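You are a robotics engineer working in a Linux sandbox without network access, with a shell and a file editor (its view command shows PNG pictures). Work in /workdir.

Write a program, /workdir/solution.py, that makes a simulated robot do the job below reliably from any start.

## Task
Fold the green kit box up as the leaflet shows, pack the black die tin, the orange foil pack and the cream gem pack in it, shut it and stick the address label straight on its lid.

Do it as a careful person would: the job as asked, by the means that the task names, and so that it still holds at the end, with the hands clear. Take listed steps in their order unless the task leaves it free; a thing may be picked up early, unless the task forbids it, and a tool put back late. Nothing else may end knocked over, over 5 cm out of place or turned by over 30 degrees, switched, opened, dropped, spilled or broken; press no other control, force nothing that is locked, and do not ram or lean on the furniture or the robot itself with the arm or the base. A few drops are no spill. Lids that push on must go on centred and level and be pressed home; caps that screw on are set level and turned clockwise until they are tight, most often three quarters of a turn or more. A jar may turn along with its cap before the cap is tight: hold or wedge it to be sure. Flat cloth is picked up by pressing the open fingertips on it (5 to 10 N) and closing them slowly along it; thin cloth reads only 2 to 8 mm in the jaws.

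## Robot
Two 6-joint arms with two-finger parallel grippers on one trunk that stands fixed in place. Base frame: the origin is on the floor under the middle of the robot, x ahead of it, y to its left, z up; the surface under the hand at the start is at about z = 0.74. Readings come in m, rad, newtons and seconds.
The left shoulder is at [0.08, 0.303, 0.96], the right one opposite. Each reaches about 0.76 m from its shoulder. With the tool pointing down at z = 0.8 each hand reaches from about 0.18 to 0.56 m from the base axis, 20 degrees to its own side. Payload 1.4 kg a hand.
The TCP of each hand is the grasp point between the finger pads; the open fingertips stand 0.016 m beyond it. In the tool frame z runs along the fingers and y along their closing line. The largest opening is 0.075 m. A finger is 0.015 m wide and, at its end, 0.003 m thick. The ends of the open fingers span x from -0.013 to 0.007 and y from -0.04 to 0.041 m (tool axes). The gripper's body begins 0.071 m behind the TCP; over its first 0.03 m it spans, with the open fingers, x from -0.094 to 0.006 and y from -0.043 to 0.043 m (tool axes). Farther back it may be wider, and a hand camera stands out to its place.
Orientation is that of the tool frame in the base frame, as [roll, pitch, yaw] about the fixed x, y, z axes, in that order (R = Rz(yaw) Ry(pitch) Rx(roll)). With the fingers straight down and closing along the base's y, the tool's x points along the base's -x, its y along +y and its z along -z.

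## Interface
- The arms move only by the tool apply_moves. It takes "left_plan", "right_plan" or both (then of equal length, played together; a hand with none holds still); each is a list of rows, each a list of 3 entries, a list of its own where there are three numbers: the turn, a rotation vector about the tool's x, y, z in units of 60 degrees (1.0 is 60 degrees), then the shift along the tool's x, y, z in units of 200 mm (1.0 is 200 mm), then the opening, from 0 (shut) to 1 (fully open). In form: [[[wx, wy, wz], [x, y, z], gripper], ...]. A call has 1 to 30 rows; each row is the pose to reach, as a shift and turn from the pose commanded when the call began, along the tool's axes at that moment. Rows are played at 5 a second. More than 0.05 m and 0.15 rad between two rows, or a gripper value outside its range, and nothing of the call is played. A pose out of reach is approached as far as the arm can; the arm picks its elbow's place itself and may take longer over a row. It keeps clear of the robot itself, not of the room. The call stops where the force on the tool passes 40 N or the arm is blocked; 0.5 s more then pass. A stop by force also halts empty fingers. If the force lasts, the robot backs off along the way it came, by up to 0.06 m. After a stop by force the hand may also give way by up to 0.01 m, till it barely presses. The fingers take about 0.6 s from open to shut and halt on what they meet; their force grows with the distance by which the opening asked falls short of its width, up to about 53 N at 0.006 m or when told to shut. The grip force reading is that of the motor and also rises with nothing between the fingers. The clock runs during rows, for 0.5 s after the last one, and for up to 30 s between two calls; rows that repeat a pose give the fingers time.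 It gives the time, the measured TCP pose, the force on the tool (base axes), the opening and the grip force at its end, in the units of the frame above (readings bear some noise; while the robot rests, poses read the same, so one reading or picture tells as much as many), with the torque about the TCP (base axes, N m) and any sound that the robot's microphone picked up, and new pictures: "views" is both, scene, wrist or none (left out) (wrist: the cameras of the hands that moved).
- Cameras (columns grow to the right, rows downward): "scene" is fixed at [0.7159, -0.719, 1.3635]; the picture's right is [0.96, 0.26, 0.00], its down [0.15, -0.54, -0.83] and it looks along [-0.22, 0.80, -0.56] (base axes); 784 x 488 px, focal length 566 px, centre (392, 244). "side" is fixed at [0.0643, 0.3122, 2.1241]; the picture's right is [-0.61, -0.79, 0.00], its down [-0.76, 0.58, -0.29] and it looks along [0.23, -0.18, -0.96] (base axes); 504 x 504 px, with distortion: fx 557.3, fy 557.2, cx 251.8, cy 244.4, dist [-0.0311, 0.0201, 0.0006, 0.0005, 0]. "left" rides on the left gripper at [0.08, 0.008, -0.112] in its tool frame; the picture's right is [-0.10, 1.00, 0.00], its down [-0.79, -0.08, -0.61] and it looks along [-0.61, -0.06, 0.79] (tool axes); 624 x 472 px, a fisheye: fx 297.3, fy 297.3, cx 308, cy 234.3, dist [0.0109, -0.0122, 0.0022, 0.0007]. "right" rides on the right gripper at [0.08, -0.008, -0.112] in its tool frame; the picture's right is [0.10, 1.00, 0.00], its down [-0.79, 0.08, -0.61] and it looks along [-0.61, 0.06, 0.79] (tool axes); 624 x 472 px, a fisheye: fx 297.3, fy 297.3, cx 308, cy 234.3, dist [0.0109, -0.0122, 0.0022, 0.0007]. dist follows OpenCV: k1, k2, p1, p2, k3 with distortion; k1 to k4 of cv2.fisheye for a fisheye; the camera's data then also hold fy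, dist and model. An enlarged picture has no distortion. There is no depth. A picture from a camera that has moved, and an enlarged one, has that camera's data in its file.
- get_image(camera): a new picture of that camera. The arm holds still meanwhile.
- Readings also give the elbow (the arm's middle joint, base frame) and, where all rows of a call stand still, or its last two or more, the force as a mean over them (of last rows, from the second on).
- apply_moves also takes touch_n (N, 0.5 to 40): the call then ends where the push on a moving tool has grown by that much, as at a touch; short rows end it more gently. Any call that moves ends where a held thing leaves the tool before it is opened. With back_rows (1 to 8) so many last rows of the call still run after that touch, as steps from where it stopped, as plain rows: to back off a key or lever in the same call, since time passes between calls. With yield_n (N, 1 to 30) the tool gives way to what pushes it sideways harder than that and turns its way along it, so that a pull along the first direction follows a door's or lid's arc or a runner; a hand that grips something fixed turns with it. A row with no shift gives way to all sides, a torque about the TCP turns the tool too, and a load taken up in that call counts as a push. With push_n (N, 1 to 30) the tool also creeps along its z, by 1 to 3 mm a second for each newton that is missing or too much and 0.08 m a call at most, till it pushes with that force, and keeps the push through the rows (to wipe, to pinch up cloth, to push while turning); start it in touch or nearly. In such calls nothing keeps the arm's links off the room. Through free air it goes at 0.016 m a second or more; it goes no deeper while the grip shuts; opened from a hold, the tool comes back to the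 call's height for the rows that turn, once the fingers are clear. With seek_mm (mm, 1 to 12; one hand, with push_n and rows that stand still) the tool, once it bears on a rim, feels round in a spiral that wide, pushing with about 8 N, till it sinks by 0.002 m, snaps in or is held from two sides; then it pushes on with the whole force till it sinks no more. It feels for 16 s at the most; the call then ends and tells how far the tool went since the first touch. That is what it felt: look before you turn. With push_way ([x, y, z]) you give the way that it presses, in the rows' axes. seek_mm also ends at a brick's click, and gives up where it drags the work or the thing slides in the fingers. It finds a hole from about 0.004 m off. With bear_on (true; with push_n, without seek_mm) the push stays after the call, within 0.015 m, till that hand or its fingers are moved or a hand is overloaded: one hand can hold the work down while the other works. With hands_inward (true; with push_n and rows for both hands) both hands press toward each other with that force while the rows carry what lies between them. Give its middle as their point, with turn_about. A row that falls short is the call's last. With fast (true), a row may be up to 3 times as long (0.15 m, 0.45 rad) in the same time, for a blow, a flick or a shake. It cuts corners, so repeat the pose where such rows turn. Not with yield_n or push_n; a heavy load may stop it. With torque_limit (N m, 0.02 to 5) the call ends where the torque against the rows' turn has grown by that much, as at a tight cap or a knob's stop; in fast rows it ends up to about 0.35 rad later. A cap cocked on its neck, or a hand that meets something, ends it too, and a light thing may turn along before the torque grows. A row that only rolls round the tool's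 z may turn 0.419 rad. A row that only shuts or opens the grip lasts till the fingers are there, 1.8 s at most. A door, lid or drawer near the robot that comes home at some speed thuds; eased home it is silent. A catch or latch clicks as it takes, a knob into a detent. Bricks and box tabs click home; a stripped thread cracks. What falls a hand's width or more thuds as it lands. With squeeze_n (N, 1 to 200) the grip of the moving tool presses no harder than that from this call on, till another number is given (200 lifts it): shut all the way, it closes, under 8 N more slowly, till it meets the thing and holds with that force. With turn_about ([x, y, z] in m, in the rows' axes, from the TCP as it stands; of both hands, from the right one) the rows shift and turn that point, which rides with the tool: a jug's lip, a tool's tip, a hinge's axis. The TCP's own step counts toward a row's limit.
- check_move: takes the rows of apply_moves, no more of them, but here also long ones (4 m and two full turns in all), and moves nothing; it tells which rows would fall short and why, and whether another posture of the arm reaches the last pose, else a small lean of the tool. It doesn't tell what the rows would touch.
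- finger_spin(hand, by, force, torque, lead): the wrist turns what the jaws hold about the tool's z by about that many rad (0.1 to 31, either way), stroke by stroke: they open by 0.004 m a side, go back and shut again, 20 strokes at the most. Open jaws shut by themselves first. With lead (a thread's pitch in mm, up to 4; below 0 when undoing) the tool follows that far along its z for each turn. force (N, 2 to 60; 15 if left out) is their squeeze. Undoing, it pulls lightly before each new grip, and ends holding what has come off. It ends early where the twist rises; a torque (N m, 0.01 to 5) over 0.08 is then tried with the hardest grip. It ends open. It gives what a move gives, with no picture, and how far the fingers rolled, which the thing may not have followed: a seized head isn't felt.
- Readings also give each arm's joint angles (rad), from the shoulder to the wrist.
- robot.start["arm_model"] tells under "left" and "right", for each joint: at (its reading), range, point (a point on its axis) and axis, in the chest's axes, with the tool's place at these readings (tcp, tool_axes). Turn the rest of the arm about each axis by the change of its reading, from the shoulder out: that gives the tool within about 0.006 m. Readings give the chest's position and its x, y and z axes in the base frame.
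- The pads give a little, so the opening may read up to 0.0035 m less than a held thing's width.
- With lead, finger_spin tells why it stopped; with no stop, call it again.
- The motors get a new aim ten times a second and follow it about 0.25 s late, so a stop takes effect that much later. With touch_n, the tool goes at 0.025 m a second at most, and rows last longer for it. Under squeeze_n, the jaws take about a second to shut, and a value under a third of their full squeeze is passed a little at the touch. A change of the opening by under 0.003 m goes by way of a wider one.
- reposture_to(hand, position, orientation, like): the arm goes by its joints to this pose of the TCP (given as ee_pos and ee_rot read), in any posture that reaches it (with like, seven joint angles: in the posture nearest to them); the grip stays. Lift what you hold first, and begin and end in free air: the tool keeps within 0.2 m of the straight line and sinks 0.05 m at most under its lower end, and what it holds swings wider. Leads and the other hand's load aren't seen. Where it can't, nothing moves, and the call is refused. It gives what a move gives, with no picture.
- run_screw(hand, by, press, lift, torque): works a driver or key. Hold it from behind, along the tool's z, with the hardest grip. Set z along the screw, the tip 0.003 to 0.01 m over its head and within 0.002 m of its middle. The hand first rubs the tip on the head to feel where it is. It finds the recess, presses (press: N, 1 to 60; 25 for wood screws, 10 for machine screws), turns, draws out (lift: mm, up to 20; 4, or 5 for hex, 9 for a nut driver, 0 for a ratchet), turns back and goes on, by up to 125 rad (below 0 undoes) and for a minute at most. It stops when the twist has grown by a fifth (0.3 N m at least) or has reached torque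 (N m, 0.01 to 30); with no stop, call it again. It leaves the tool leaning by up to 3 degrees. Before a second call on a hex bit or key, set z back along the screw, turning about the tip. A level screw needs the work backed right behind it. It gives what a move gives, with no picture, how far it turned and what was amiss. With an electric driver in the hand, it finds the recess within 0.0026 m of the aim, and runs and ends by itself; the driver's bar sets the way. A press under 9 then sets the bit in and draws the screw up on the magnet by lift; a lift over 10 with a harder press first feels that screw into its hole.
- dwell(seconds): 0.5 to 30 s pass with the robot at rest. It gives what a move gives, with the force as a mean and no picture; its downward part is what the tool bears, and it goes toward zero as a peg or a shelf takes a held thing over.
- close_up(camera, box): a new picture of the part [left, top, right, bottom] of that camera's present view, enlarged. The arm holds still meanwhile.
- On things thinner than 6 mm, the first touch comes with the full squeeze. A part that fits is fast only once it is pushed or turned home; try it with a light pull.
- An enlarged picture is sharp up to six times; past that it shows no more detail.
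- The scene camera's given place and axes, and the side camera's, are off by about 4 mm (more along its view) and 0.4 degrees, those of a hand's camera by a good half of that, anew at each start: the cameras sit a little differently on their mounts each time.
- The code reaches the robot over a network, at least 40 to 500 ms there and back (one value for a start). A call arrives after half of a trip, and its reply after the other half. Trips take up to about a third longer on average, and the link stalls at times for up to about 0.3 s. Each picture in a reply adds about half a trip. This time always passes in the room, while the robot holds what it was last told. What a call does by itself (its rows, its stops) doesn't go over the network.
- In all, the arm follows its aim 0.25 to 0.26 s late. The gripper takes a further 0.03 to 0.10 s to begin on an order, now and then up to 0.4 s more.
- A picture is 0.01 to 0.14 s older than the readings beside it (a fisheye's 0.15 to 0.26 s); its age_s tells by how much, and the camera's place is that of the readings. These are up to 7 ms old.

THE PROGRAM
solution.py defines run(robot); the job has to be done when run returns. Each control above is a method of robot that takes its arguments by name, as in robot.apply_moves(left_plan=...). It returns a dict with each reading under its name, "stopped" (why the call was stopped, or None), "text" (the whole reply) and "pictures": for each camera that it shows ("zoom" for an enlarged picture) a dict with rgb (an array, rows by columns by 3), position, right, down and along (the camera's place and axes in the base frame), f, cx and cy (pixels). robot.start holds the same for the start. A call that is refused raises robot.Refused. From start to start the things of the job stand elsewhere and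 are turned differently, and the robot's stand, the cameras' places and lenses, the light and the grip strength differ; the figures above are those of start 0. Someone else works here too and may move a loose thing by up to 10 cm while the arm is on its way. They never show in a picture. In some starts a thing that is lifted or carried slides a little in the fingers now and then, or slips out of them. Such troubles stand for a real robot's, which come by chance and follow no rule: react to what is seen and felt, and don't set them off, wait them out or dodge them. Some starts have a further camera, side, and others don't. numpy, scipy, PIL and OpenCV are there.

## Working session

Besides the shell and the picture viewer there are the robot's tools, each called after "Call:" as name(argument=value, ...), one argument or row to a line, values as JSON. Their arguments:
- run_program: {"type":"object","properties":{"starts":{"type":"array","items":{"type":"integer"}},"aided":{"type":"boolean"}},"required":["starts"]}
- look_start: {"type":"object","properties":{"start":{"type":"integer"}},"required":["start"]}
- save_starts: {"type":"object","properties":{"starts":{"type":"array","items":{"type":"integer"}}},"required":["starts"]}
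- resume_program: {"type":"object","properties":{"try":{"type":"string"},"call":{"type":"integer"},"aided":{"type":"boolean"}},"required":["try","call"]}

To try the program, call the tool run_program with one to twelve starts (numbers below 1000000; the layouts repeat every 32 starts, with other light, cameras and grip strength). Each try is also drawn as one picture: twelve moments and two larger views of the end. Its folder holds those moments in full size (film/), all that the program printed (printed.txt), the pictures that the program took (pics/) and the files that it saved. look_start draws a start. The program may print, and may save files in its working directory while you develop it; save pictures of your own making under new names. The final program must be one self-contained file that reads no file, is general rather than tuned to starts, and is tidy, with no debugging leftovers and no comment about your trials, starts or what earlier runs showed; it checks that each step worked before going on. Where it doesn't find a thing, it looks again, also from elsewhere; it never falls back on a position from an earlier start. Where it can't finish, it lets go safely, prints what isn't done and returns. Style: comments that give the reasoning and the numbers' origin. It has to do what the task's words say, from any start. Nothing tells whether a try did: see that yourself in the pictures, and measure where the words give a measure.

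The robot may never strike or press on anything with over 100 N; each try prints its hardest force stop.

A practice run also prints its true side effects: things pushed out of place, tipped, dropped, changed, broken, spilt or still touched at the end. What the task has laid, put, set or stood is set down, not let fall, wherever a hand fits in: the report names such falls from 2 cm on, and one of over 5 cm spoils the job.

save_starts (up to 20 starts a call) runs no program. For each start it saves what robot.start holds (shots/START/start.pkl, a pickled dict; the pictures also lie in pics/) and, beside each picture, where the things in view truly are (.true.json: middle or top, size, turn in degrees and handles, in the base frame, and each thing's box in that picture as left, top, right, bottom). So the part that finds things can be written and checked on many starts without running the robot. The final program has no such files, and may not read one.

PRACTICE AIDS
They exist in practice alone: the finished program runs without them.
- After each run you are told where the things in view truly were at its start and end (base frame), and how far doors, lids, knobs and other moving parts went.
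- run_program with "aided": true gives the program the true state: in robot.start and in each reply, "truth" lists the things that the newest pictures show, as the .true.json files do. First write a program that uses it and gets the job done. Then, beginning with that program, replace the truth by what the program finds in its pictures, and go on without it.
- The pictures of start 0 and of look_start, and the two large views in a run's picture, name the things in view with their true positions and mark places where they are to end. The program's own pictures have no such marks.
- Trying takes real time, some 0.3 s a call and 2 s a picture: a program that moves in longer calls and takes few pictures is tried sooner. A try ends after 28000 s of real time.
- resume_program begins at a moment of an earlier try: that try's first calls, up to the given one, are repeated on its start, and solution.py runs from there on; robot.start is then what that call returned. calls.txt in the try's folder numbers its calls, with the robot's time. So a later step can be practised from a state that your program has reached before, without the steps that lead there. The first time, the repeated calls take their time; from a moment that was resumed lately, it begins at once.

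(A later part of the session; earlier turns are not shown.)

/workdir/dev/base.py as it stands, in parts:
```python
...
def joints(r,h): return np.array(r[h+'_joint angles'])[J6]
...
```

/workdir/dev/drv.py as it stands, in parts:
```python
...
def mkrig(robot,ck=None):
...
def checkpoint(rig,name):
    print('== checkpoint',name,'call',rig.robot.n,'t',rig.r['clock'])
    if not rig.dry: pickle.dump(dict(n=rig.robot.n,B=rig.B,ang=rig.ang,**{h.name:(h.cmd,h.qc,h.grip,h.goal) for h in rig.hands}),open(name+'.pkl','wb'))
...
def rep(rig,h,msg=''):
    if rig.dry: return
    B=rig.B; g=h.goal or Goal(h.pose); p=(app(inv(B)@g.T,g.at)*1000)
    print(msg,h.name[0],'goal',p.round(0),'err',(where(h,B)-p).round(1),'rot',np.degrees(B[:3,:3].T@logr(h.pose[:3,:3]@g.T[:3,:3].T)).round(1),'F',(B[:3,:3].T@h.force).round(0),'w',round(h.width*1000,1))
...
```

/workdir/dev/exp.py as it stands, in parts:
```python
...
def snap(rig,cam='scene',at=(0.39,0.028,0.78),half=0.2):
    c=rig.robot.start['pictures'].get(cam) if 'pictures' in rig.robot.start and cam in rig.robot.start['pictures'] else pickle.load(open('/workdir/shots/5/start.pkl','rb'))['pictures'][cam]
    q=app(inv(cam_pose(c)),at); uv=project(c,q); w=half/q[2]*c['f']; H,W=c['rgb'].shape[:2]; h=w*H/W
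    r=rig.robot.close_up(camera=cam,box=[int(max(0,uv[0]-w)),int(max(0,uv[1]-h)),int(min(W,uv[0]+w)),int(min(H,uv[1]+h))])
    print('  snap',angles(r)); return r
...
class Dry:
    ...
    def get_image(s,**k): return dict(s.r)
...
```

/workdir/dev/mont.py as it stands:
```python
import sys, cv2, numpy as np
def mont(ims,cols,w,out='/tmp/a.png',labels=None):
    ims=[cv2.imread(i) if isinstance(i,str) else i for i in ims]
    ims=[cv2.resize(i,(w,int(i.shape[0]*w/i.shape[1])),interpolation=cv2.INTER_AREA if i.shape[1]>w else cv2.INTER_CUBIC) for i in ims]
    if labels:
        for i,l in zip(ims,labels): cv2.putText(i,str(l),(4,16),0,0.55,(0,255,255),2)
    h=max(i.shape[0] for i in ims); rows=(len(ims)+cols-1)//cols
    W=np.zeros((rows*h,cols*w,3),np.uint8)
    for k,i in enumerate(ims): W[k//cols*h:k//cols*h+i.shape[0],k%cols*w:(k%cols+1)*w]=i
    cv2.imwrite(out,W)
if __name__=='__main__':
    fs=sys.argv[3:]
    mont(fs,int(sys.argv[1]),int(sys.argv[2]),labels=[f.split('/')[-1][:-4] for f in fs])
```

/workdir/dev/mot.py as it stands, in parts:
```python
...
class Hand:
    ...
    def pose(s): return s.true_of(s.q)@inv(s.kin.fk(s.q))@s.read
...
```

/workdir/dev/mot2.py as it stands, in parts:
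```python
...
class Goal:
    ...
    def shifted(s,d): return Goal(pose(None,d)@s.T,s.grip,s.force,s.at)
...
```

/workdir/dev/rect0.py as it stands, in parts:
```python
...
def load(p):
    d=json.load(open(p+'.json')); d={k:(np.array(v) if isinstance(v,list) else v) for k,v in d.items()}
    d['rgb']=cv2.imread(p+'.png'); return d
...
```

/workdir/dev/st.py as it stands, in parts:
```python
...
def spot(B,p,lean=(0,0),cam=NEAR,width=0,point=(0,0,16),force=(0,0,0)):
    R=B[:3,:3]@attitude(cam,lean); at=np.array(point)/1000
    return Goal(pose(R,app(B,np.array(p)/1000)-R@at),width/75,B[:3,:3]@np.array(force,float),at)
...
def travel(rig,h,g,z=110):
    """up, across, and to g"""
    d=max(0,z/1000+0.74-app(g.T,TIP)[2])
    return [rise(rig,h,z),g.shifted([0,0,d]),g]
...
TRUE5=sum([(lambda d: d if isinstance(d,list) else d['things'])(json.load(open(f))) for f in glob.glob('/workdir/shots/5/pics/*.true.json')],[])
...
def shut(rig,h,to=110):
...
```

```bash
cd /workdir; cat dev/base.py dev/mot.py dev/mot2.py
```

```text
import numpy as np, cv2, pickle, json, time
from scipy.spatial.transform import Rotation as Rot
np.set_printoptions(precision=4, suppress=True, linewidth=200)

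def rv(v): return Rot.from_rotvec(v).as_matrix()
def logr(R): return Rot.from_matrix(R).as_rotvec()
def rz(a): return rv([0,0,a])
def pose(R=None,p=None):
    T=np.eye(4)
    if R is not None: T[:3,:3]=R
    if p is not None: T[:3,3]=p
    return T
def inv(T): return pose(T[:3,:3].T,-T[:3,:3].T@T[:3,3])
def app(T,P): return np.asarray(P)@T[:3,:3].T+T[:3,3]
def unit(v): v=np.asarray(v,float); return v/np.linalg.norm(v)
def read_pose(r,h): return pose(Rot.from_euler('xyz',r[h+'_ee_rot']).as_matrix(),r[h+'_ee_pos'])
def cam_pose(c):
    U,_,V=np.linalg.svd(np.array([c['right'],c['down'],c['along']]).T)
    return pose(U@V,c['position'])
def project(c,q):
    """points in camera axes -> pixels"""
    q=np.asarray(q,float); m=c.get('model')
    if m=='fisheye':
        r=np.hypot(q[...,0],q[...,1]); t=np.arctan2(r,q[...,2]); k=c['dist']; t2=t*t
        d=t*(1+t2*(k[0]+t2*(k[1]+t2*(k[2]+t2*k[3]))))
        xy=q[...,:2]*(d/np.maximum(r,1e-9))[...,None]
    else:
        xy=q[...,:2]/np.maximum(q[...,2:],1e-6)
        if m=='radial':
            k=c['dist']; x,y=xy[...,0],xy[...,1]; r2=np.minimum(x*x+y*y,4)
            g=1+r2*(k[0]+r2*(k[1]+r2*k[4]))
            xy=np.stack([x*g+2*k[2]*x*y+k[3]*(r2+2*x*x),y*g+k[2]*(r2+2*y*y)+2*k[3]*x*y],-1)
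    return xy*[c['f'],c.get('fy',c['f'])]+[c['cx'],c['cy']]
def load(p):
    d=json.load(open(p+'.json')); d={k:(np.array(v) if isinstance(v,list) else v) for k,v in d.items()}
    d['rgb']=cv2.imread(p+'.png')[...,::-1].copy(); return d

J6=[0,1,3,4,5,6]
class Kin:
    def __init__(s,m,chest):
        s.q0=np.array(m['at'])[J6]; s.lim=np.array(m['range'])[J6]
        s.pt=np.array(m['point'])[J6]+chest; ax=np.array(m['axis'])[J6]; s.ax=ax/np.linalg.norm(ax,axis=1)[:,None]
        U,_,V=np.linalg.svd(np.array(m['tool_axes']).T); s.T0=pose(U@V,np.array(m['tcp'])+chest)
        s.K=[np.array([[0,-a[2],a[1]],[a[2],0,-a[0]],[-a[1],a[0],0]]) for a in s.ax]; s.K2=[k@k for k in s.K]
    def fk(s,q,jac=False):
        R=np.eye(3); p=np.zeros(3); A=np.empty((6,3)); P=np.empty((6,3))
        for i in range(6):
            A[i]=R@s.ax[i]; P[i]=R@s.pt[i]+p
            d=q[i]-s.q0[i]; Ri=np.eye(3)+np.sin(d)*s.K[i]+(1-np.cos(d))*s.K2[i]
            R=R@Ri; p=P[i]-R@s.pt[i]
        T=pose(R,p)@s.T0
        if jac: return T,np.vstack([np.cross(A,T[:3,3]-P).T,A.T]),P
        return T
    def ik(s,T,q,n=40):
        q=np.array(q,float)
        for _ in range(n):
            F,J,_p=s.fk(q,True); e=np.r_[T[:3,3]-F[:3,3],0.2*logr(T[:3,:3]@F[:3,:3].T)]
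            if np.linalg.norm(e)<1e-5: break
            J[3:]*=0.2
            dq=J.T@np.linalg.solve(J@J.T+1e-5*np.eye(6),e); dq*=min(1,0.4/np.abs(dq).max())
            q=np.clip(q+dq,s.lim[:,0],s.lim[:,1])
        return q,np.linalg.norm(e)
def joints(r,h): return np.array(r[h+'_joint angles'])[J6]
DOWN=np.diag([-1.,1,-1])
def down(yaw=0,tilt=0,roll=0):
    """fingers down; yaw (deg) about the vertical, tilt>0 points the fingers away from the camera side, roll about the tool's x"""
    return rz(np.radians(yaw))@rv([0,-np.radians(tilt),0])@rv([np.radians(roll),0,0])@DOWN
from base import *
def dT(x): return pose(rv(x[:3]),x[3:6])
def between(A,B,t): return pose(A[:3,:3]@rv(logr(A[:3,:3].T@B[:3,:3])*t),A[:3,3]+(B[:3,3]-A[:3,3])*t)
def gravity(k,q):
    T,J,P=k.fk(q,True); A=J[3:].T
    pts=[(P[1]+P[2])/2,P[2],(P[2]+P[3])/2,P[3],P[4],P[5],app(T,[-0.03,0,-0.09])]; m=[0.6,0.6,0.5,0.45,0.4,0.4,0.6]; first=[1,1,2,2,3,4,5]
    tau=np.zeros(6)
    for p,mm,f in zip(pts,m,first):
        tau[:f+1]+=(A[:f+1]*np.cross(p-P[:f+1],[0,0,-9.81*mm])).sum(1)
    return tau
class Hand:
    def __init__(s,name,start,model,chest):
        s.name=name; s.kin=Kin(model[name],chest); s.cal=np.zeros(30); s.update(start); s.cmd=s.read.copy(); s.qc=s.q.copy(); s.grip=min(1.0,start[name+'_width']/0.075)
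    def update(s,r):
        s.read=read_pose(r,s.name); s.q=joints(r,s.name); s.width=r[s.name+'_width']; s.force=np.array(r[s.name+'_wrist_force'])
    def true_of(s,q):
        y=s.cal; tau=gravity(s.kin,q); P=s.kin.fk(q+y[:6]+y[12:18]*tau+y[18:24]*np.tanh(tau/0.1))
        return pose(None,s.kin.pt[0])@dT(y[24:30])@pose(None,-s.kin.pt[0])@P
    @property
    def pose(s): return s.true_of(s.q)@inv(s.kin.fk(s.q))@s.read
    @property
    def aim(s): return s.true_of(s.qc)
    def solve(s,T,q):
        for _ in range(3):
            G=T@inv(s.true_of(q))@s.kin.fk(q); q,e=s.kin.ik(G,q)
        return G,q,e
class Rig:
    def __init__(s,robot,model=None,chest=None):
        s.robot=robot; st=robot.start; s.r=st
        model=model or st['arm_model']; chest=np.array(st['chest position']) if chest is None else chest
        s.L=Hand('left',st,model,chest); s.R=Hand('right',st,model,chest); s.hands=[s.L,s.R]
    def take(s,r):
        s.r=r
        for h in s.hands: h.update(r)
        return r
    def move(s,paths,step=0.04,turn=0.14,hold=0,**opt):
        """paths: {hand:[pose or (pose,grip)]}, equal lengths, true poses"""
        n=len(next(iter(paths.values()))); seq={h:[] for h in paths}; cur={h:(h.aim,h.grip) for h in paths}
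        for i in range(n):
            nxt={h:(p[i] if isinstance(p[i],tuple) else (p[i],cur[h][1])) for h,p in paths.items()}
            k=int(max(1,*[np.ceil(max(np.linalg.norm(nxt[h][0][:3,3]-cur[h][0][:3,3])/step,np.linalg.norm(logr(cur[h][0][:3,:3].T@nxt[h][0][:3,:3]))/turn)-1e-6) for h in paths]))
            for h in paths: seq[h]+=[(between(cur[h][0],nxt[h][0],j/k),cur[h][1]+(nxt[h][1]-cur[h][1])*j/k) for j in range(1,k+1)]
            cur=nxt
        sol={}
        for h in paths:
            seq[h]+=[seq[h][-1]]*hold; q=h.qc; sol[h]=[]
            for T,g in seq[h]:
                G,q,e=h.solve(T,q)
                if e>1e-3: raise RuntimeError(f'{h.name} cannot reach {T[:3,3]} {e} {q}')
                sol[h].append((G,q,g))
        n=len(sol[h]); qs=[[x[1:] for x in sol[k]] if k in sol else [(k.qc,k.grip)]*n for k in s.hands]
        g=min(gap(s.L.kin,a,s.R.kin,b) for a,b in zip(*qs))
        if g[0]<0.012: print('    gap',round(g[0]*1000),g[1])
        for a in range(0,n,30):
            plan={}
            for h in paths:
                plan[h.name+'_plan']=[[(logr((inv(h.cmd)@G)[:3,:3])/np.radians(60)).tolist(),((inv(h.cmd)@G)[:3,3]/0.2).tolist(),float(np.clip(g,0,1))] for G,q,g in sol[h][a:a+30]]
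            r=s.take(s.robot.apply_moves(**plan,**opt))
            for h in paths: h.cmd,h.qc,h.grip=sol[h][a:a+30][-1]
            extra=[l for l in r['text'].split('\n') if not l.startswith(('left_','right_','chest','clock','truth')) and 'joints allow' not in l and 'stops so far' not in l]
            if any(extra): print('   ',extra)
            if r['stopped'] or 'push_n' in opt or 'yield_n' in opt or 'out of reach' in r['text']:
                for h in paths: h.cmd=h.read.copy(); h.qc=h.q.copy()
                if r['stopped']: break
        return r
    def repost(s,h,T):
        G,q,e=h.solve(T,h.q)
        r=s.take(s.robot.reposture_to(hand=h.name,position=G[:3,3].tolist(),orientation=Rot.from_matrix(G[:3,:3]).as_euler('xyz').tolist()))
        h.cmd=G; h.qc=q; return r
_T=np.array([[-12,61,22,13],[-23,93,-4,10],[-1,64,-48,12],[-61,54,-49,9],[-97,31,-87,15],[-18,37,-100,11],[-43,11,-116,9],[-53,12,-188,58],[20,18,-113,8],[23,2,-167,12],[136,13,-126,0],[90,0,-126,15],[0,0,0,15],[0,30,-20,15]])/1000
_T=np.vstack([_T,_T*[1,-1,1,1]])
def balls(k,q,g):
    T=_T.copy(); f=np.abs(T[:,1])>0.05; T[f,1]-=np.sign(T[f,1])*(1-g)*0.0375
    F,J,P=k.fk(q,True); w=[P[2]+(P[3]-P[2])*u for u in (.7,.85,1)]+[(P[3]+app(F,[-.044,0,-.166]))/2]
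    return np.vstack([app(F,T[:,:3]),w]),np.r_[_T[:,3],.045,.07,.068,.043]
def gap(kl,ql,kr,qr):
    a,r=balls(kl,*ql); b,_=balls(kr,*qr)
    d=np.linalg.norm(a[:,None]-b,axis=-1)-r[:,None]-r; i,j=np.unravel_index(d.argmin(),d.shape); n=len(_T)
    return d.min(),[int(k%(n//2)) if k<n else 'w%d'%(k-n) for k in (i,j)]
from mot import *
STIFF=np.array([370,370,370,19,16,12.])
TIP=np.array([0,0,0.016])
class Goal:
    def __init__(s,T,grip=None,force=(0,0,0),at=TIP): s.T=T; s.grip=grip; s.force=np.array(force,float); s.at=np.array(at,float)
    def toward(s,o,t): 
        at=s.at if not o.force.any() else o.at if not s.force.any() else s.at+(o.at-s.at)*t
        return Goal(between(s.T,o.T,t),s.grip+(o.grip-s.grip)*t,s.force+(o.force-s.force)*t,at)
    def shifted(s,d): return Goal(pose(None,d)@s.T,s.grip,s.force,s.at)
    def but(s,**k):
        g=Goal(s.T,s.grip,s.force,s.at)
        for a,b in k.items(): setattr(g,a,b if a=='grip' else np.array(b,float))
        return g
def apart(A,B): return np.linalg.norm(A[:3,3]-B[:3,3]),np.linalg.norm(logr(A[:3,:3].T@B[:3,:3]))
class Rig2(Rig):
    def __init__(s,*a):
        super().__init__(*a)
        for h in s.hands: h.goal=None
    def command(s,h,g,q):
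        G,q,e=h.solve(g.T,q)
        if e>1e-3: raise RuntimeError(f'{h.name} cannot reach {g.T[:3,3]} {e:.3f} {q}')
        if g.force.any():
            F,J,_=h.kin.fk(q,True); G=h.kin.fk(q+J.T@np.r_[g.force,np.cross(F[:3,:3]@g.at,g.force)]/STIFF)
        return G,q,g
    def go(s,paths,**opt):
        held={h:[h.goal] for h in s.hands if h not in paths and h.goal}
        for k in range(3):
            r=s.go1(paths,**opt)
            if not r['stopped'] or 'left the tool' not in r['text']: break
            done=min(s.done,max(len(p) for p in paths.values())-1)
            paths={**{h:p[min(done,len(p)-1):] for h,p in paths.items()},**held}
        return r
    def go1(s,paths,step=0.04,turn=0.13,hold=0,**opt):
        import re; ends=[]
        n=max(len(p) for p in paths.values()); sol={}
        for h in paths: sol[h]=[(h.cmd,h.qc,h.goal or Goal(h.aim,h.grip))]
        for i in range(n):
            cur={h:sol[h][-1] for h in paths}; nxt={h:p[min(i,len(p)-1)] for h,p in paths.items()}
            nxt={h:g if g.grip is not None else g.but(grip=cur[h][2].grip) for h,g in nxt.items()}
            d=np.max([apart(cur[h][2].T,nxt[h].T) for h in paths],0); k=max(1,int(np.ceil(max(d[0]/step,d[1]/turn)-1e-6)))
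            while True:
                part={h:[cur[h]] for h in paths}
                for h in paths:
                    for j in range(1,k+1): part[h].append(s.command(h,cur[h][2].toward(nxt[h],j/k),part[h][-1][1]))
                d=np.max([apart(a[0],b[0]) for p in part.values() for a,b in zip(p,p[1:])],0)
                if d[0]<0.049 and d[1]<0.148: break
                k+=1
                if k>80: raise RuntimeError('jump')
            for h in paths: sol[h]+=part[h][1:]
            ends.append(len(sol[h])-1)
        for h in paths: sol[h]=sol[h][1:]+sol[h][-1:]*hold
        n=len(sol[h]); qs=[[(x[1],x[2].grip) for x in sol[k]] if k in sol else [(k.qc,k.grip)]*n for k in s.hands]
        g=min((gap(s.L.kin,a,s.R.kin,b) for a,b in zip(*qs)),key=lambda x:x[0])
        if g[0]<0.012: print('    gap',round(g[0]*1000),g[1])
        if getattr(s,'watch',None): s.watch(sol)
        for a in range(0,n,30):
            plan={}
            for h in paths:
                plan[h.name+'_plan']=[[(logr((inv(h.cmd)@G)[:3,:3])/np.radians(60)).tolist(),((inv(h.cmd)@G)[:3,3]/0.2).tolist(),float(np.clip(g.grip,0,1))] for G,q,g in sol[h][a:a+30]]
            r=s.take(s.robot.apply_moves(**plan,**opt))
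            for h in paths: h.cmd,h.qc,h.goal=sol[h][a:a+30][-1]; h.grip=h.goal.grip
            extra=[l[:200] for l in r['text'].split('\n') if not l.startswith(('left_','right_','chest','clock','truth')) and 'joints allow' not in l and 'stops so far' not in l]
            if any(extra): print('   ',extra)
            if r['stopped'] or 'out of reach' in r['text']:
                for h in (s.hands if r['stopped'] else paths): h.cmd=h.read.copy(); h.qc=h.q.copy(); h.goal=None
                if r['stopped']:
                    m=re.search(r'in row (\d+)',r['text']); s.done=int(np.searchsorted(ends,a+(int(m[1]) if m else 0))); break
        return r
    def repost(s,h,g):
        r=super().repost(h,g.T); h.goal=None; return r
```

```bash
cd /workdir; cat dev/drv.py dev/exp.py dev/box.py dev/clear.py solution.py
```

```text
from exp import *
from mot2 import *
import copy
class Count:
    """counts the calls, as calls.txt does"""
    def __init__(s,robot,n=0): s.robot=robot; s.n=n; s.start=robot.start; s.Refused=robot.Refused
    def __getattr__(s,k):
        f=getattr(s.robot,k)
        def g(**a): s.n+=1; return f(**a)
        return g
def mkrig(robot,ck=None):
    dry=isinstance(robot,Dry)
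    if not dry: quiet()
    s=pickle.load(open('/workdir/shots/5/start.pkl','rb'))
    rig=Rig2(Count(robot),s['arm_model'],np.array(s['chest position'])); cal5(rig); rig.dry=dry; rig.B=B5; rig.ang={}
    rig.busy=()
    if dry:
        from clear import clearance,wrist
        def watch(sol):
            for h,rows in sol.items():
                m={}
                for G,q,g in rows:
                    for k,v in clearance(inv(rig.B)@g.T,g.grip*75,rig.ang,app(inv(rig.B),wrist(h.kin,q))).items(): m[k]=min(m.get(k,99),v)
                bad={f'{k[0]}/{k[1]}':round(v) for k,v in m.items() if v<5 and not any(b in k[1] for b in rig.busy) and not (k[0]=='tip' and k[1]=='floor')}
                if bad: print('  call',rig.robot.n+1,sys._getframe(3).f_code.co_name,sys._getframe(3).f_lineno,h.name,bad)
        rig.watch=watch
    if ck:
        d=pickle.load(open(ck,'rb')); rig.robot.n=d['n']; rig.B=d['B']; rig.ang=d['ang']
        for h in rig.hands:
            h.cmd,h.qc,h.grip,h.goal=d[h.name]
            if dry:
                j=np.zeros(7); j[J6]=h.qc; robot.r[h.name+'_joint angles']=j; robot.put(h.name,h.cmd,h.grip); h.update(robot.r)
    return rig
def checkpoint(rig,name):
    print('== checkpoint',name,'call',rig.robot.n,'t',rig.r['clock'])
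    if not rig.dry: pickle.dump(dict(n=rig.robot.n,B=rig.B,ang=rig.ang,**{h.name:(h.cmd,h.qc,h.grip,h.goal) for h in rig.hands}),open(name+'.pkl','wb'))
def look(rig,cam='side',keep=False):
    r=rig.robot.get_image(camera=cam); a=angles(r); old=dict(rig.ang); rig.ang.update(a)
    if 'box' in a and not keep:
        t=[t for t in r['truth'] if t['name']=='green kit box'][0]
        rig.B=pose(rz(rad(a['box'][1]+0.37)),[*a['box'][0][:2],0.74])
    if not rig.dry: print('  ang',{k:v for k,v in a.items() if k=='box' or abs(v-old.get(k,0))>1.2})
    return a
def where(h,B):
    return app(inv(B)@h.pose,h.goal.at if h.goal else TIP)*1000
def rep(rig,h,msg=''):
    if rig.dry: return
    B=rig.B; g=h.goal or Goal(h.pose); p=(app(inv(B)@g.T,g.at)*1000)
    print(msg,h.name[0],'goal',p.round(0),'err',(where(h,B)-p).round(1),'rot',np.degrees(B[:3,:3].T@logr(h.pose[:3,:3]@g.T[:3,:3].T)).round(1),'F',(B[:3,:3].T@h.force).round(0),'w',round(h.width*1000,1))
def view(rig,cam='scene',at=(0,0,30),half=0.17):
    if not rig.dry: snap(rig,cam,app(rig.B,np.array(at)/1000),half)
def check(rig,paths,show=False):
    plan={}
    for h,p in paths.items():
        q=h.qc; rows=[]
        for g in p:
            try: G,q,_=rig.command(h,g,q)
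            except RuntimeError: return 'ik'
            D=inv(h.cmd)@G; rows.append([(logr(D[:3,:3])/rad(60)).tolist(),(D[:3,3]/0.2).tolist(),float(g.grip)])
        plan[h.name+'_plan']=rows
    r=rig.robot.check_move(**plan)
    if show: print(r.keys(),r['text'])
    return r['text']
from mot import *
import os
rad=np.radians
def cal5(rig):
    d=np.radians
    rig.L.cal=np.r_[d([-0.63,0.12,0.12,0.69,-1.36,0.8]),d([-0.03,-0.01,-0.01]),[-0.0002,0.0019,-0.001],d([0,0.02,0.06,0.22,0.07,-0.02]),d([0,0,0,0.17,0.07,-0.17]),d([0.34,-0.82,0.02]),[0.0024,0.0013,-0.0008]]
    rig.R.cal=np.r_[d([-0.1,-0.65,0.45,-2.27,-1.58,-1.69]),d([-0.07,0.11,0.04]),[0.001,0.0008,0.002],d([0,0.04,0,0.16,-0.03,0]),d([0,-0.02,0.01,0.2,0.09,0.02]),d([-0.13,-0.24,0]),[-0.0061,-0.0021,-0.0002]]
def mkrig(robot):
    s=pickle.load(open('/workdir/shots/5/start.pkl','rb'))
    rig=Rig(robot,s['arm_model'],np.array(s['chest position'])); cal5(rig); return rig
B5=pose(rz(np.radians(-84)+0.0064),[0.387,0.028,0.740])
def angles(r):
    o={}
    for t in r.get('truth',[]):
        if 'now' in t: o[t['name'][14:]]=t['now']
        elif t['name']=='green kit box': o['box']=(t['centre'],t['yaw'],t['tilt'])
    return o
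def snap(rig,cam='scene',at=(0.39,0.028,0.78),half=0.2):
    c=rig.robot.start['pictures'].get(cam) if 'pictures' in rig.robot.start and cam in rig.robot.start['pictures'] else pickle.load(open('/workdir/shots/5/start.pkl','rb'))['pictures'][cam]
    q=app(inv(cam_pose(c)),at); uv=project(c,q); w=half/q[2]*c['f']; H,W=c['rgb'].shape[:2]; h=w*H/W
    r=rig.robot.close_up(camera=cam,box=[int(max(0,uv[0]-w)),int(max(0,uv[1]-h)),int(min(W,uv[0]+w)),int(min(H,uv[1]+h))])
    print('  snap',angles(r)); return r
def tip(B,p,R,pt=(0,0,16)):
    """tool pose with tool point pt (mm) at box point p (mm); R in world axes"""
    return pose(R,app(B,np.array(p)/1000)-R@(np.array(pt)/1000))
def rep(rig,h,B,msg='',pt=(0,0,16)):
    print(msg,h.name,'t',rig.r['clock'],'tip',(app(inv(B)@h.pose,np.array(pt)/1000)*1000).round(1),'aim',(app(inv(B)@h.aim,np.array(pt)/1000)*1000).round(1),'F',(B[:3,:3].T@h.force).round(1),'w',h.width,rig.r['stopped'])
def ori(z,x):
    z=unit(z); x=unit(np.array(x,float)-z*(z@x)); return np.array([x,np.cross(z,x),z]).T
def P(B,p,z,x,pt=(0,0,16)): return tip(B,p,B[:3,:3]@ori(z,x),pt)
def sd(a): return np.sin(rad(a))
def cd(a): return np.cos(rad(a))
def ang(rig,*names,cam='side'):
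    r=rig.robot.get_image(camera=cam); a=angles(r); print('  ang',{k:v for k,v in a.items() if k=='box' or abs(v)>0.25})
import sys
def quiet(): sys.stdout=open('log.txt','w',buffering=1)
def lean(v):
    """tool z for a wrist that leans by |v| degrees toward the horizontal direction v"""
    v=np.array(v,float); a=np.linalg.norm(v); d=v/max(a,1e-9); return np.array([-d[0]*sd(a),-d[1]*sd(a),-cd(a)])
def Q(B,p,v,cam,pt=(0,0,16)): return P(B,p,lean(v),np.array(list(cam)+[0])[:3],pt)
class Dry:
    """stand-in robot that goes exactly where it is told"""
    Refused=Exception
    def __init__(s):
        s.start=pickle.load(open('/workdir/shots/5/start.pkl','rb')); s.r=dict(s.start); s.r.update(text='',stopped=None,truth=[])
        s.k={h:Kin(s.start['arm_model'][h],np.array(s.start['chest position'])) for h in ('left','right')}
    def put(s,h,T,g=None):
        q,e=s.k[h].ik(T,joints(s.r,h),100); j=np.zeros(7); j[J6]=q
        if e>1e-3: print('   DRY unreachable',h,T[:3,3],e,q)
        s.r[h+'_joint angles']=j; s.r[h+'_ee_pos']=T[:3,3]; s.r[h+'_ee_rot']=Rot.from_matrix(T[:3,:3]).as_euler('xyz')
        if g is not None: s.r[h+'_width']=g*0.075
    def apply_moves(s,**k):
        for h in ('left','right'):
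            T=read_pose(s.r,h)
            for w,p,g in k.get(h+'_plan',[]): s.put(h,T@pose(rv(np.array(w)*np.radians(60)),np.array(p)*0.2),g)
        return dict(s.r)
    def reposture_to(s,hand,position,orientation,**k): s.put(hand,pose(Rot.from_euler('xyz',orientation).as_matrix(),position)); return dict(s.r)
    def get_image(s,**k): return dict(s.r)
    close_up=dwell=get_image
def hold(B,s,p,l=42): return (Q(B,p,(s*l,0),(0,-1),(0,0,16)),0)
class Panel:
    def __init__(s,B,hinge,out,length,cam,side=(0,0)): s.B=B; s.hinge=np.array(hinge,float); s.out=np.array(out,float); s.n=length; s.cam=cam; s.side=np.array(side,float)
    def at(s,th,r,l=12,dz=0,side=0,w=32):
        v=s.out*l+s.side*side; sg=np.sign(ori(lean(v),np.r_[s.cam,0])[:2,1]@s.out); s.pt=(0,sg*(w/2+1),16)
        return (Q(s.B,np.r_[s.hinge+s.out*r*cd(th),r*sd(th)+dz],v,s.cam,s.pt),w/75)
def flick(rig,h,p,l=10,inter=18,top=30,dth=15,gap=8):
    rig.move({h:[p.at(0,p.n+gap,l,12)]})
    rig.move({h:[p.at(0,p.n+gap,l,-2)]},step=0.005)
    rig.move({h:[p.at(0,p.n-inter,l,-2)]},step=0.007); rep(rig,h,p.B,pt=p.pt)
    rig.move({h:[p.at(t,p.n-inter,l,(inter)*sd(t)) for t in np.arange(dth,top+1,dth)]+[p.at(top,p.n+20,l),p.at(top,p.n+20,l,10)]},step=0.05); ang(rig,cam=h.name)
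from base import *
# name: parent, point on the crease, direction away from it, outline of the right half or of the right-hand panel (mm)
def both(half): return half+[(-x,y) for x,y in half[::-1]]
PANELS={'floor':(None,(0,0),(0,1),both([(98.4,-61.5),(98.4,61.5)])),
 'front wall':('floor',(0,-61.5),(0,-1),both([(0.1,-120.4),(7.4,-123.5),(10.5,-130.9),(95,-130.9),(95,-61.5)])),
 'back wall':('floor',(0,61.5),(0,1),both([(95,61.5),(95,128.5),(88,130.5)])),
 'lid':('back wall',(0,130.5),(0,1),both([(86.8,130.5),(86.8,250.2)])),
 'tuck flap':('lid',(0,250.2),(0,1),both([(82.1,250.2),(82.2,292.1),(78.6,302.5),(71.4,308.8),(62.7,312)]))}
for s,n in ((1,'right '),(-1,'left ')):
    for name,parent,p,outline in (
      ('front ear','front wall',(95,-95),[(95,-128.9),(127.9,-126.6),(152.6,-112.9),(152.5,-69),(149,-65),(95,-65)]),
      ('back ear','back wall',(95,95),[(95,65),(149,65),(152.4,69),(152.3,112.1),(127.3,125.7),(95,128.5)]),
      ('outer wall','floor',(98.4,0),[(98.4,-61.5),(105,-63.2),(167.4,-62.8),(167.4,62.6),(105,62.8),(98.4,61.5)]),
      ('wall top',n+'outer wall',(167.4,0),[(167.4,-59),(174.1,-58.6),(174.1,58.4),(167.4,58.8)]),
      ('inner wall',n+'wall top',(174.1,0),[(174.1,-58.6),(241.2,-55.7),(241.2,-42),(245,-41),(245,-23),(241.2,-22),(241.2,22),(245,23),(245,41),(241.2,42),(241.2,55.7),(174.1,58.4)]),
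      ('lid wing','lid',(86.8,190),[(86.8,130.5),(99.7,135.8),(110.9,141.4),(123.5,152),(135.9,167),(146.8,183.7),(146.8,221.8),(86.8,243)])):
        PANELS[n+name]=(parent,(s*p[0],p[1]),(s,0),[(s*x,y) for x,y in outline])
def unfold(ang):
    """pose of each panel: carries its points in the flat blank to where they stand (mm, box axes)"""
    T={}
    for n,(parent,p,out,_) in PANELS.items():
        if parent is None: T[n]=np.eye(4); continue
        R=rv(np.array([out[1],-out[0],0])*np.radians(ang.get(n,0))); p=np.r_[p,1.5]
        T[n]=T[parent]@pose(R,p-R@p)
    return T
from box import *
from scipy.ndimage import distance_transform_edt
GR={}
for n,(_,_,_,o) in PANELS.items():
    m=np.ones((640,700),np.uint8); cv2.fillPoly(m,[np.round(np.array(o)+[350,230]).astype(np.int32)],0); GR[n]=distance_transform_edt(m)
def cloud(w,right):
    P={'tip':[],'finger':[],'body':[],'cam':[]}
    for z in np.arange(16,-70,-4.):
        xg=np.interp(-z,[-16,10,27,40,52],[-6.5,-28,-45,-60,-94]); t=np.interp(-z,[-16,12,30,46,50],[2.5,6.5,12,21,30])
        for x in np.linspace(xg,6,int((6-xg)/4)+2):
            for y in (w/2,w/2+t/2,w/2+t): P['tip' if z>-14 else 'finger']+=[(x,y,z),(x,-y,z)]
    def block(k,x,y,z):
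        g=np.stack(np.meshgrid(*[np.linspace(a,b,int(abs(b-a)/5)+2) for a,b in (x,y,z)]),-1).reshape(-1,3)
        P[k]+=list(g[((g==g.min(0))|(g==g.max(0))).any(1)])
    block('body',(-94,6),(-45,45),(-88,-71)); block('body',(-94,-70),(-16,16),(-106,-88)); block('body',(-72,-16),(-27,27),(-200,-88)); block('cam',(78,107),(-25,25),(-142,-108)); block('cam',(0,80),(-8,8),(-135,-120))
    return {k:np.array(v) for k,v in P.items()}
CL={}
def wrist(kin,q):
    F,J,P=kin.fk(q,True); A=J[3:].T; out=[]; c=app(F,[-0.044,0,0]); z=F[:3,2]
    c=c+z*((P[4]-c)@z); a=A[4]*(1 if kin.pt[0][1]>0 else -1); u=A[3]; v=np.cross(a,u); t=np.linspace(0,6.28,24)[:,None]; ring=np.cos(t)*u+np.sin(t)*v
    for d in np.linspace(0.035,0.097,8): out.append(c+a*d+ring*0.03)
    out.append(c+a*0.097+ring*0.015)
    e=unit(P[2]-P[3]); v=np.cross(e,u); p4=P[3]+u*((c-P[3])@u)
    for d in np.arange(-0.035,0.25,0.01): out.append(p4+e*d+(np.cos(t)*u+np.sin(t)*v)*0.034)
    return np.vstack(out)
def clearance(T,w,ang,arm=None):
    """T: tool pose in box axes (m)"""
    w=int(round(w/2)*2)
    if w not in CL: CL[w]=cloud(w,0)
    T=T.copy(); T[:3,3]*=1000; F=unfold(ang); out={}
    for k,P in list(CL[w].items())+[('arm',None)]:
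        Pb=app(T,P) if k!='arm' else arm*1000
        if k!='tip': out[k,'table']=Pb[:,2].min()
        for n,M in F.items():
            q=app(inv(M),Pb); near=np.abs(q[:,2]-1.5)<15
            if near.any():
                q=q[near]; d=GR[n][np.clip(q[:,1]+230.5,0,639).astype(int),np.clip(q[:,0]+350.5,0,699).astype(int)]
                out[k,n]=(np.hypot(d,np.maximum(0,np.abs(q[:,2]-1.5)-1.5))).min()
    return out
import sys
sys.path.insert(0,'/workdir/dev')
from st import *
def run(robot):
    rig=mkrig(robot,'/workdir/runs/039_start5/tray.pkl')
    rig.go({rig.R:[aside(rig,rig.R,260,-20,130)]})
    for n in GOODS: pack(rig,n)
    checkpoint(rig,'packed'); view(rig,'side')
    flap(rig,rig.R); checkpoint(rig,'flap'); wings(rig); checkpoint(rig,'wings'); shut(rig,rig.R)
    checkpoint(rig,'shut'); view(rig,'scene',(0,0,60))
    if not rig.dry: snap(rig,'scene',(0.447,-0.397,0.815),0.09); snap(rig,'side',(0.447,-0.397,0.815),0.09)
if __name__=='__main__': run(Dry())
```

```bash
cd /workdir; ls runs/053_start5/pics/*zoom.png; python dev/mont.py 2 900 $(ls runs/053_start5/pics/*zoom.png | tail -2); cat shots/5/pics/000_scene.true.json | python -c "
import json,sys
d=json.load(sys.stdin)
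d=d if isinstance(d,list) else d['things']
for t in d:
    if 'green' not in t['name'] or t['name']=='green kit box': print(t)
"
```

```text
runs/053_start5/pics/248_zoom.png
runs/053_start5/pics/333_zoom.png
runs/053_start5/pics/334_zoom.png
runs/053_start5/pics/335_zoom.png
{'name': 'green kit box', 'centre': [0.387, 0.028, 0.741], 'size': [0.196, 0.123, 0.003], 'yaw': -84.0, 'tilt': 0, 'foot_top_z': [0.74, 0.743], 'box': [315, 283, 455, 378]}
{'name': 'black die tin', 'centre': [0.506, 0.355, 0.757], 'size': [0.095, 0.052, 0.016], 'yaw': -84.0, 'tilt': 0, 'foot_top_z': [0.749, 0.765], 'box': [253, 195, 308, 229]}
{'name': 'orange foil pack', 'centre': [0.411, 0.351, 0.758], 'size': [0.11, 0.034, 0.018], 'yaw': -87.0, 'tilt': 0, 'foot_top_z': [0.749, 0.767], 'box': [220, 221, 278, 258]}
{'name': 'cream gem pack', 'centre': [0.321, 0.347, 0.757], 'size': [0.06, 0.044, 0.016], 'yaw': -91.0, 'tilt': 0, 'foot_top_z': [0.749, 0.765], 'box': [194, 253, 237, 285]}
{'name': 'address label', 'centre': [0.447, -0.397, 0.815], 'size': [0.06, 0.09, 0.0], 'yaw': -86.0, 'tilt': 0, 'foot_top_z': [0.814, 0.816], 'box': [634, 365, 689, 428]}
{'name': 'label feeder', 'centre': [0.485, -0.394, 0.777], 'size': [0.12, 0.118, 0.075], 'yaw': -86.0, 'tilt': 0, 'foot_top_z': [0.74, 0.815], 'box': [609, 345, 711, 451]}
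{'name': 'kit goods board', 'centre': [0.411, 0.351, 0.744], 'size': [0.15, 0.3, 0.009], 'yaw': -87.0, 'tilt': 0, 'foot_top_z': [0.74, 0.749], 'box': [162, 189, 329, 313]}
```

View /tmp/a.png

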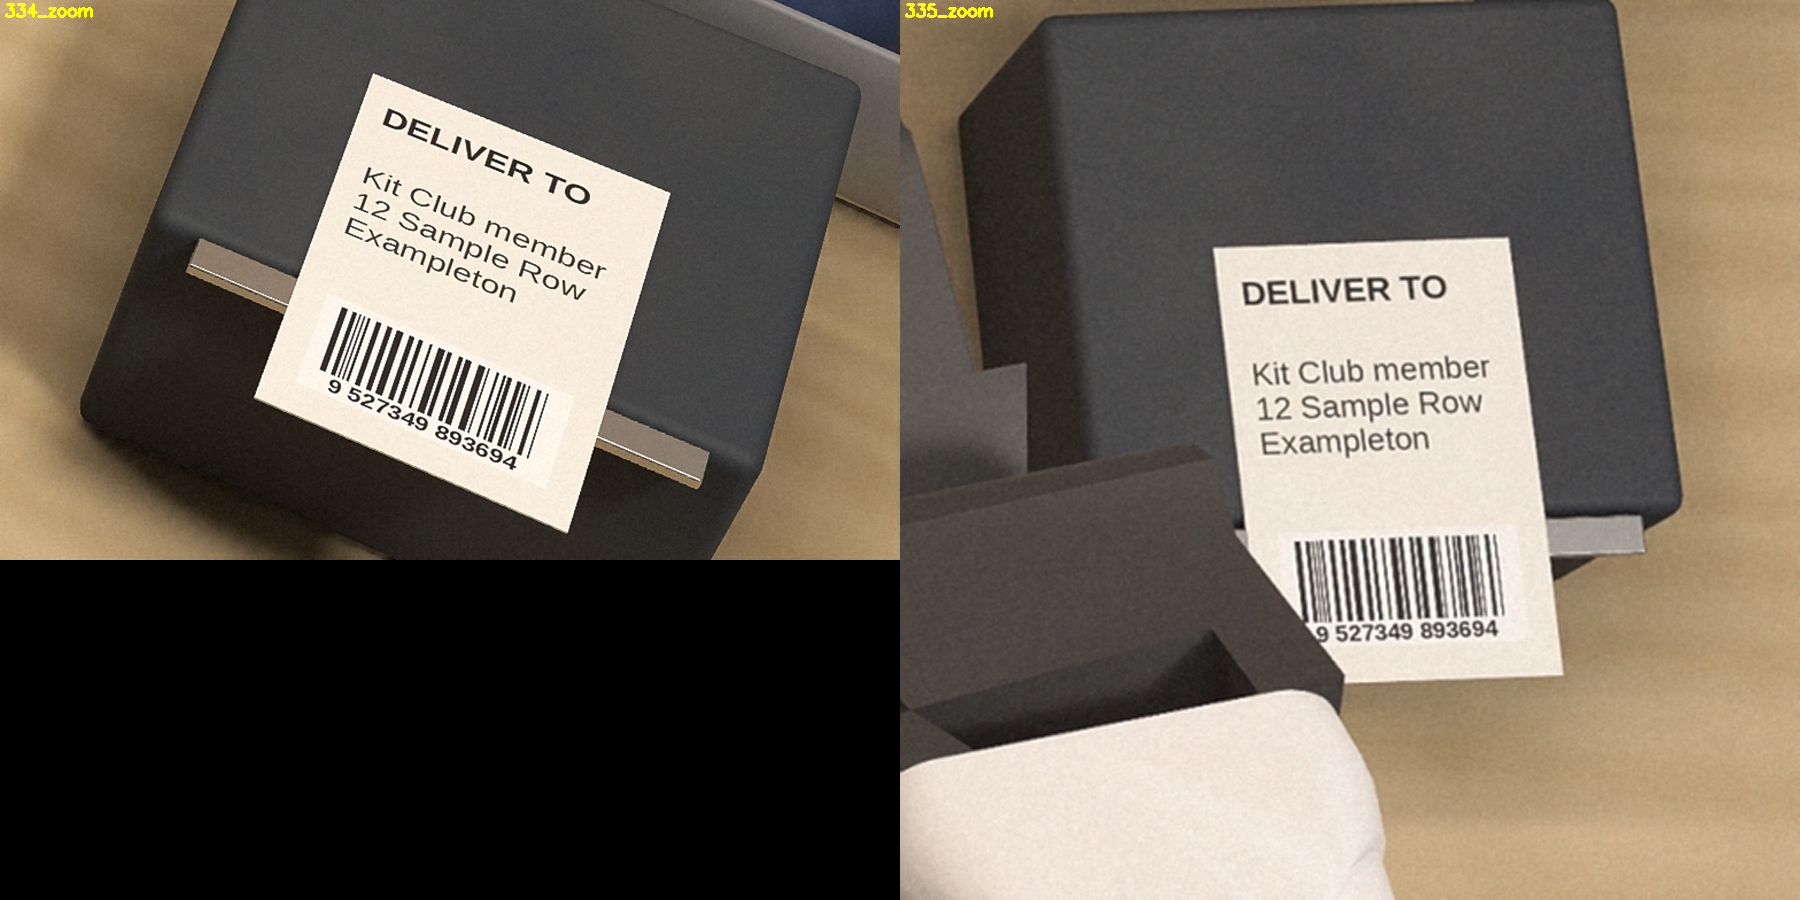

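```bash
cd /workdir; cat > dev/lay.py <<'E'
import json,glob,pickle,numpy as np
def things(k):
    o={}
    for f in sorted(glob.glob(f'/workdir/shots/{k}/pics/*.true.json')):
        d=json.load(open(f)); d=d if isinstance(d,list) else d['things']
        for t in d: o.setdefault(t['name'],t)
    return o
def start(k): return pickle.load(open(f'/workdir/shots/{k}/start.pkl','rb'))
E
cat > /tmp/m.py <<'E'
import sys; sys.path.insert(0,'/workdir/dev')
from st import *
from lay import *
for k in range(20):
    t=things(k); s=start(k)
    if 'address label' not in t: print(k,'no label'); continue
    l=t['address label']; Lf=pose(rz(rad(l['yaw'])),l['centre']); kin=Kin(s['arm_model']['right'],np.array(s['chest position'])); q0=joints(s,'right')
    out=[]
    for cam in (-X,X):
        ok=[]
        for L in range(20,95,5):
            g=spot(Lf,(0,-31,0),(0,-L),cam); q=q0.copy(); q[5]=0.9*np.sign(cam[0])
            best=None
            for j6 in (-1.4,1.4):
                q[5]=j6; qq,e=kin.ik(g.T,q,80)
                if e<1e-3 and (np.minimum(qq-kin.lim[:,0],kin.lim[:,1]-qq)>0.05).all(): best=qq
            if best is not None: ok.append(L); j=best
        out.append((ok[0],ok[-1],j.round(1).tolist()) if ok else None)
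    print(k,l['centre'][:2],l['yaw'],np.round(s['chest position'],2),out)
E
python /tmp/m.py
```

```text
0 [0.499, -0.299] -83.0 [0.   0.   0.96] [(20, 70, [-0.3, 0.7, 2.7, -1.5, 1.2, 1.4]), (20, 65, [0.1, 0.6, 2.8, -1.4, 1.5, -1.6])]
1 [0.41, -0.299] -96.0 [0.   0.   0.96] [(20, 50, [-0.1, 0.1, 3.0, -0.8, 1.5, 1.5]), (20, 60, [0.4, 0.4, 3.0, -1.3, 2.0, -1.3])]
2 [0.477, -0.446] -55.0 [-0.   -0.    0.96] [(20, 85, [-0.8, 1.0, 2.0, -0.7, 0.1, 0.9]), None]
3 [0.404, -0.398] -91.0 [ 0.   -0.    0.96] [(20, 65, [-0.8, 0.6, 2.9, -1.3, 0.9, 1.2]), (20, 50, [-0.3, 0.1, 3.0, -0.8, 1.4, -1.7])]
4 [0.384, -0.495] -75.0 [0.   0.   0.96] [(20, 85, [-1.2, 0.9, 2.4, -1.2, 0.2, 1.1]), None]
5 [0.447, -0.397] -86.0 [0.   0.   0.96] [(20, 70, [-0.7, 0.7, 2.7, -1.4, 0.9, 1.3]), (20, 60, [-0.3, 0.5, 2.9, -1.2, 1.2, -1.8])]
6 [0.337, -0.424] -112.0 [0.   0.   0.96] [(20, 40, [-0.7, -0.2, 2.9, -0.3, 1.4, 1.3]), (20, 40, [-0.2, -0.2, 3.0, -0.3, 1.7, -1.4])]
7 [0.383, -0.275] -114.0 [-0.   -0.    0.96] [None, (20, 75, [0.8, 0.7, 2.8, -1.4, 2.7, -1.0])]
8 [0.437, -0.481] -91.0 [ 0.   -0.    0.96] [(20, 75, [-0.9, 0.8, 2.6, -1.4, 0.7, 1.3]), (20, 65, [-0.6, 0.6, 2.8, -1.3, 1.0, -1.9])]
9 [0.374, -0.312] -90.0 [-0.   -0.    0.96] [(20, 45, [-0.3, -0.1, 3.0, -0.5, 1.3, 1.3]), (20, 40, [0.2, -0.1, 2.9, -0.3, 1.7, -1.4])]
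10 [0.45, -0.319] -74.0 [-0.   -0.    0.96] [(20, 70, [-0.5, 0.7, 2.8, -1.4, 0.8, 1.2]), (20, 60, [-0.1, 0.4, 2.9, -1.2, 1.2, -1.8])]
11 [0.385, -0.381] -106.0 [-0.   -0.    0.96] [(20, 45, [-0.5, -0.0, 2.9, -0.6, 1.4, 1.4]), (20, 50, [0.0, 0.1, 3.0, -0.8, 1.8, -1.4])]
12 [0.452, -0.346] -87.0 [ 0.   -0.    0.96] [(20, 65, [-0.5, 0.6, 2.8, -1.4, 1.1, 1.3]), (20, 60, [-0.1, 0.5, 2.9, -1.3, 1.5, -1.6])]
13 [0.356, -0.331] -76.0 [0.   0.   0.96] [(20, 60, [-0.8, 0.3, 3.0, -0.9, 0.7, 0.9]), (20, 35, [-0.1, -0.3, 2.9, -0.1, 1.4, -1.9])]
14 [0.439, -0.326] -68.0 [-0.   -0.    0.96] [(20, 75, [-0.6, 0.8, 2.7, -1.4, 0.6, 1.2]), (20, 65, [-0.3, 0.6, 3.0, -1.4, 0.9, -1.9])]
15 [0.494, -0.371] -112.0 [0.   0.   0.96] [(20, 65, [-0.2, 0.6, 2.8, -1.4, 1.8, 1.7]), (20, 70, [0.2, 0.7, 2.6, -1.4, 2.1, -1.4])]
16 [0.34, -0.242] -125.0 [-0.    0.    0.96] [(90, 90, [1.1, 1.2, 2.3, 1.2, 3.0, -1.6]), (20, 85, [1.0, 0.9, 2.2, 0.7, 3.0, 0.6])]
17 [0.386, -0.33] -73.0 [-0.    0.    0.96] [(20, 70, [-0.7, 0.7, 2.9, -1.4, 0.6, 1.1]), (20, 45, [-0.2, -0.1, 3.0, -0.5, 1.2, -1.9])]
18 [0.382, -0.333] -58.0 [ 0.   -0.    0.96] [(20, 80, [-0.8, 0.8, 2.7, -1.1, 0.3, 0.8]), None]
19 [0.406, -0.434] -101.0 [-0.    0.    0.96] [(20, 65, [-0.8, 0.6, 2.9, -1.4, 1.1, 1.3]), (20, 55, [-0.3, 0.3, 3.0, -1.1, 1.5, -1.6])]
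```

```bash
cd /workdir; cat >> dev/st.py <<'E'
def label_truth(rig,cam='side'):
    r=rig.robot.get_image(camera=cam)
    for t in r['truth']:
        if 'label' in t['name'] and 'feeder' not in t['name']: print('  label',{k:v for k,v in t.items() if k not in('name','box')})
def label_pick(rig,lean=40):
    h=rig.R; t=[t for t in TRUE5 if t['name']=='address label'][0]; Lf=pose(rz(rad(t['yaw'])),t['centre'])
    at=lambda y,z,w: spot(Lf,(0,y,z),(0,-lean),-X,w)
    g=at(-33,-2,34)
    def see(n):
        rep(rig,h,n)
        if not rig.dry: rig.robot.get_image(camera='right'); snap(rig,'scene',app(h.pose,TIP),0.08); label_truth(rig)
    rig.go({h:travel(rig,h,g.shifted(-g.T[:3,2]*0.04),160)}); rig.go({h:[g]},step=0.01); see('in')
    rig.go({h:[at(-32,2,22),at(-30,6,10),at(-29,8,0)]}); see('shut')
    rig.go({h:[at(-17,30,0)]},step=0.006); see('half')
    rig.go({h:[at(-4,58,0),at(-4,90,0)]},step=0.006); see('off')
E
cat > solution.py <<'E'
import sys
sys.path.insert(0,'/workdir/dev')
from st import *
def run(robot):
    rig=mkrig(robot,'/workdir/runs/053_start5/shut.pkl')
    label_pick(rig); checkpoint(rig,'picked')
if __name__=='__main__': run(Dry())
E
python solution.py; cat dev/lg.sh
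```

```text
== checkpoint picked call 283 t 0.0
#!/bin/bash
cd /workdir; d=$(ls -d runs/*|tail -1); grep -v "^  snap" $d/log.txt | sed "s/'box': (\[\([^]]*\), 0.74.\], /B(\1 /; s/'//g; s/right /R/g; s/left /L/g; s/  */ /g" | grep -v "${1:-zzz}" | cut -c1-${2:-200}
```

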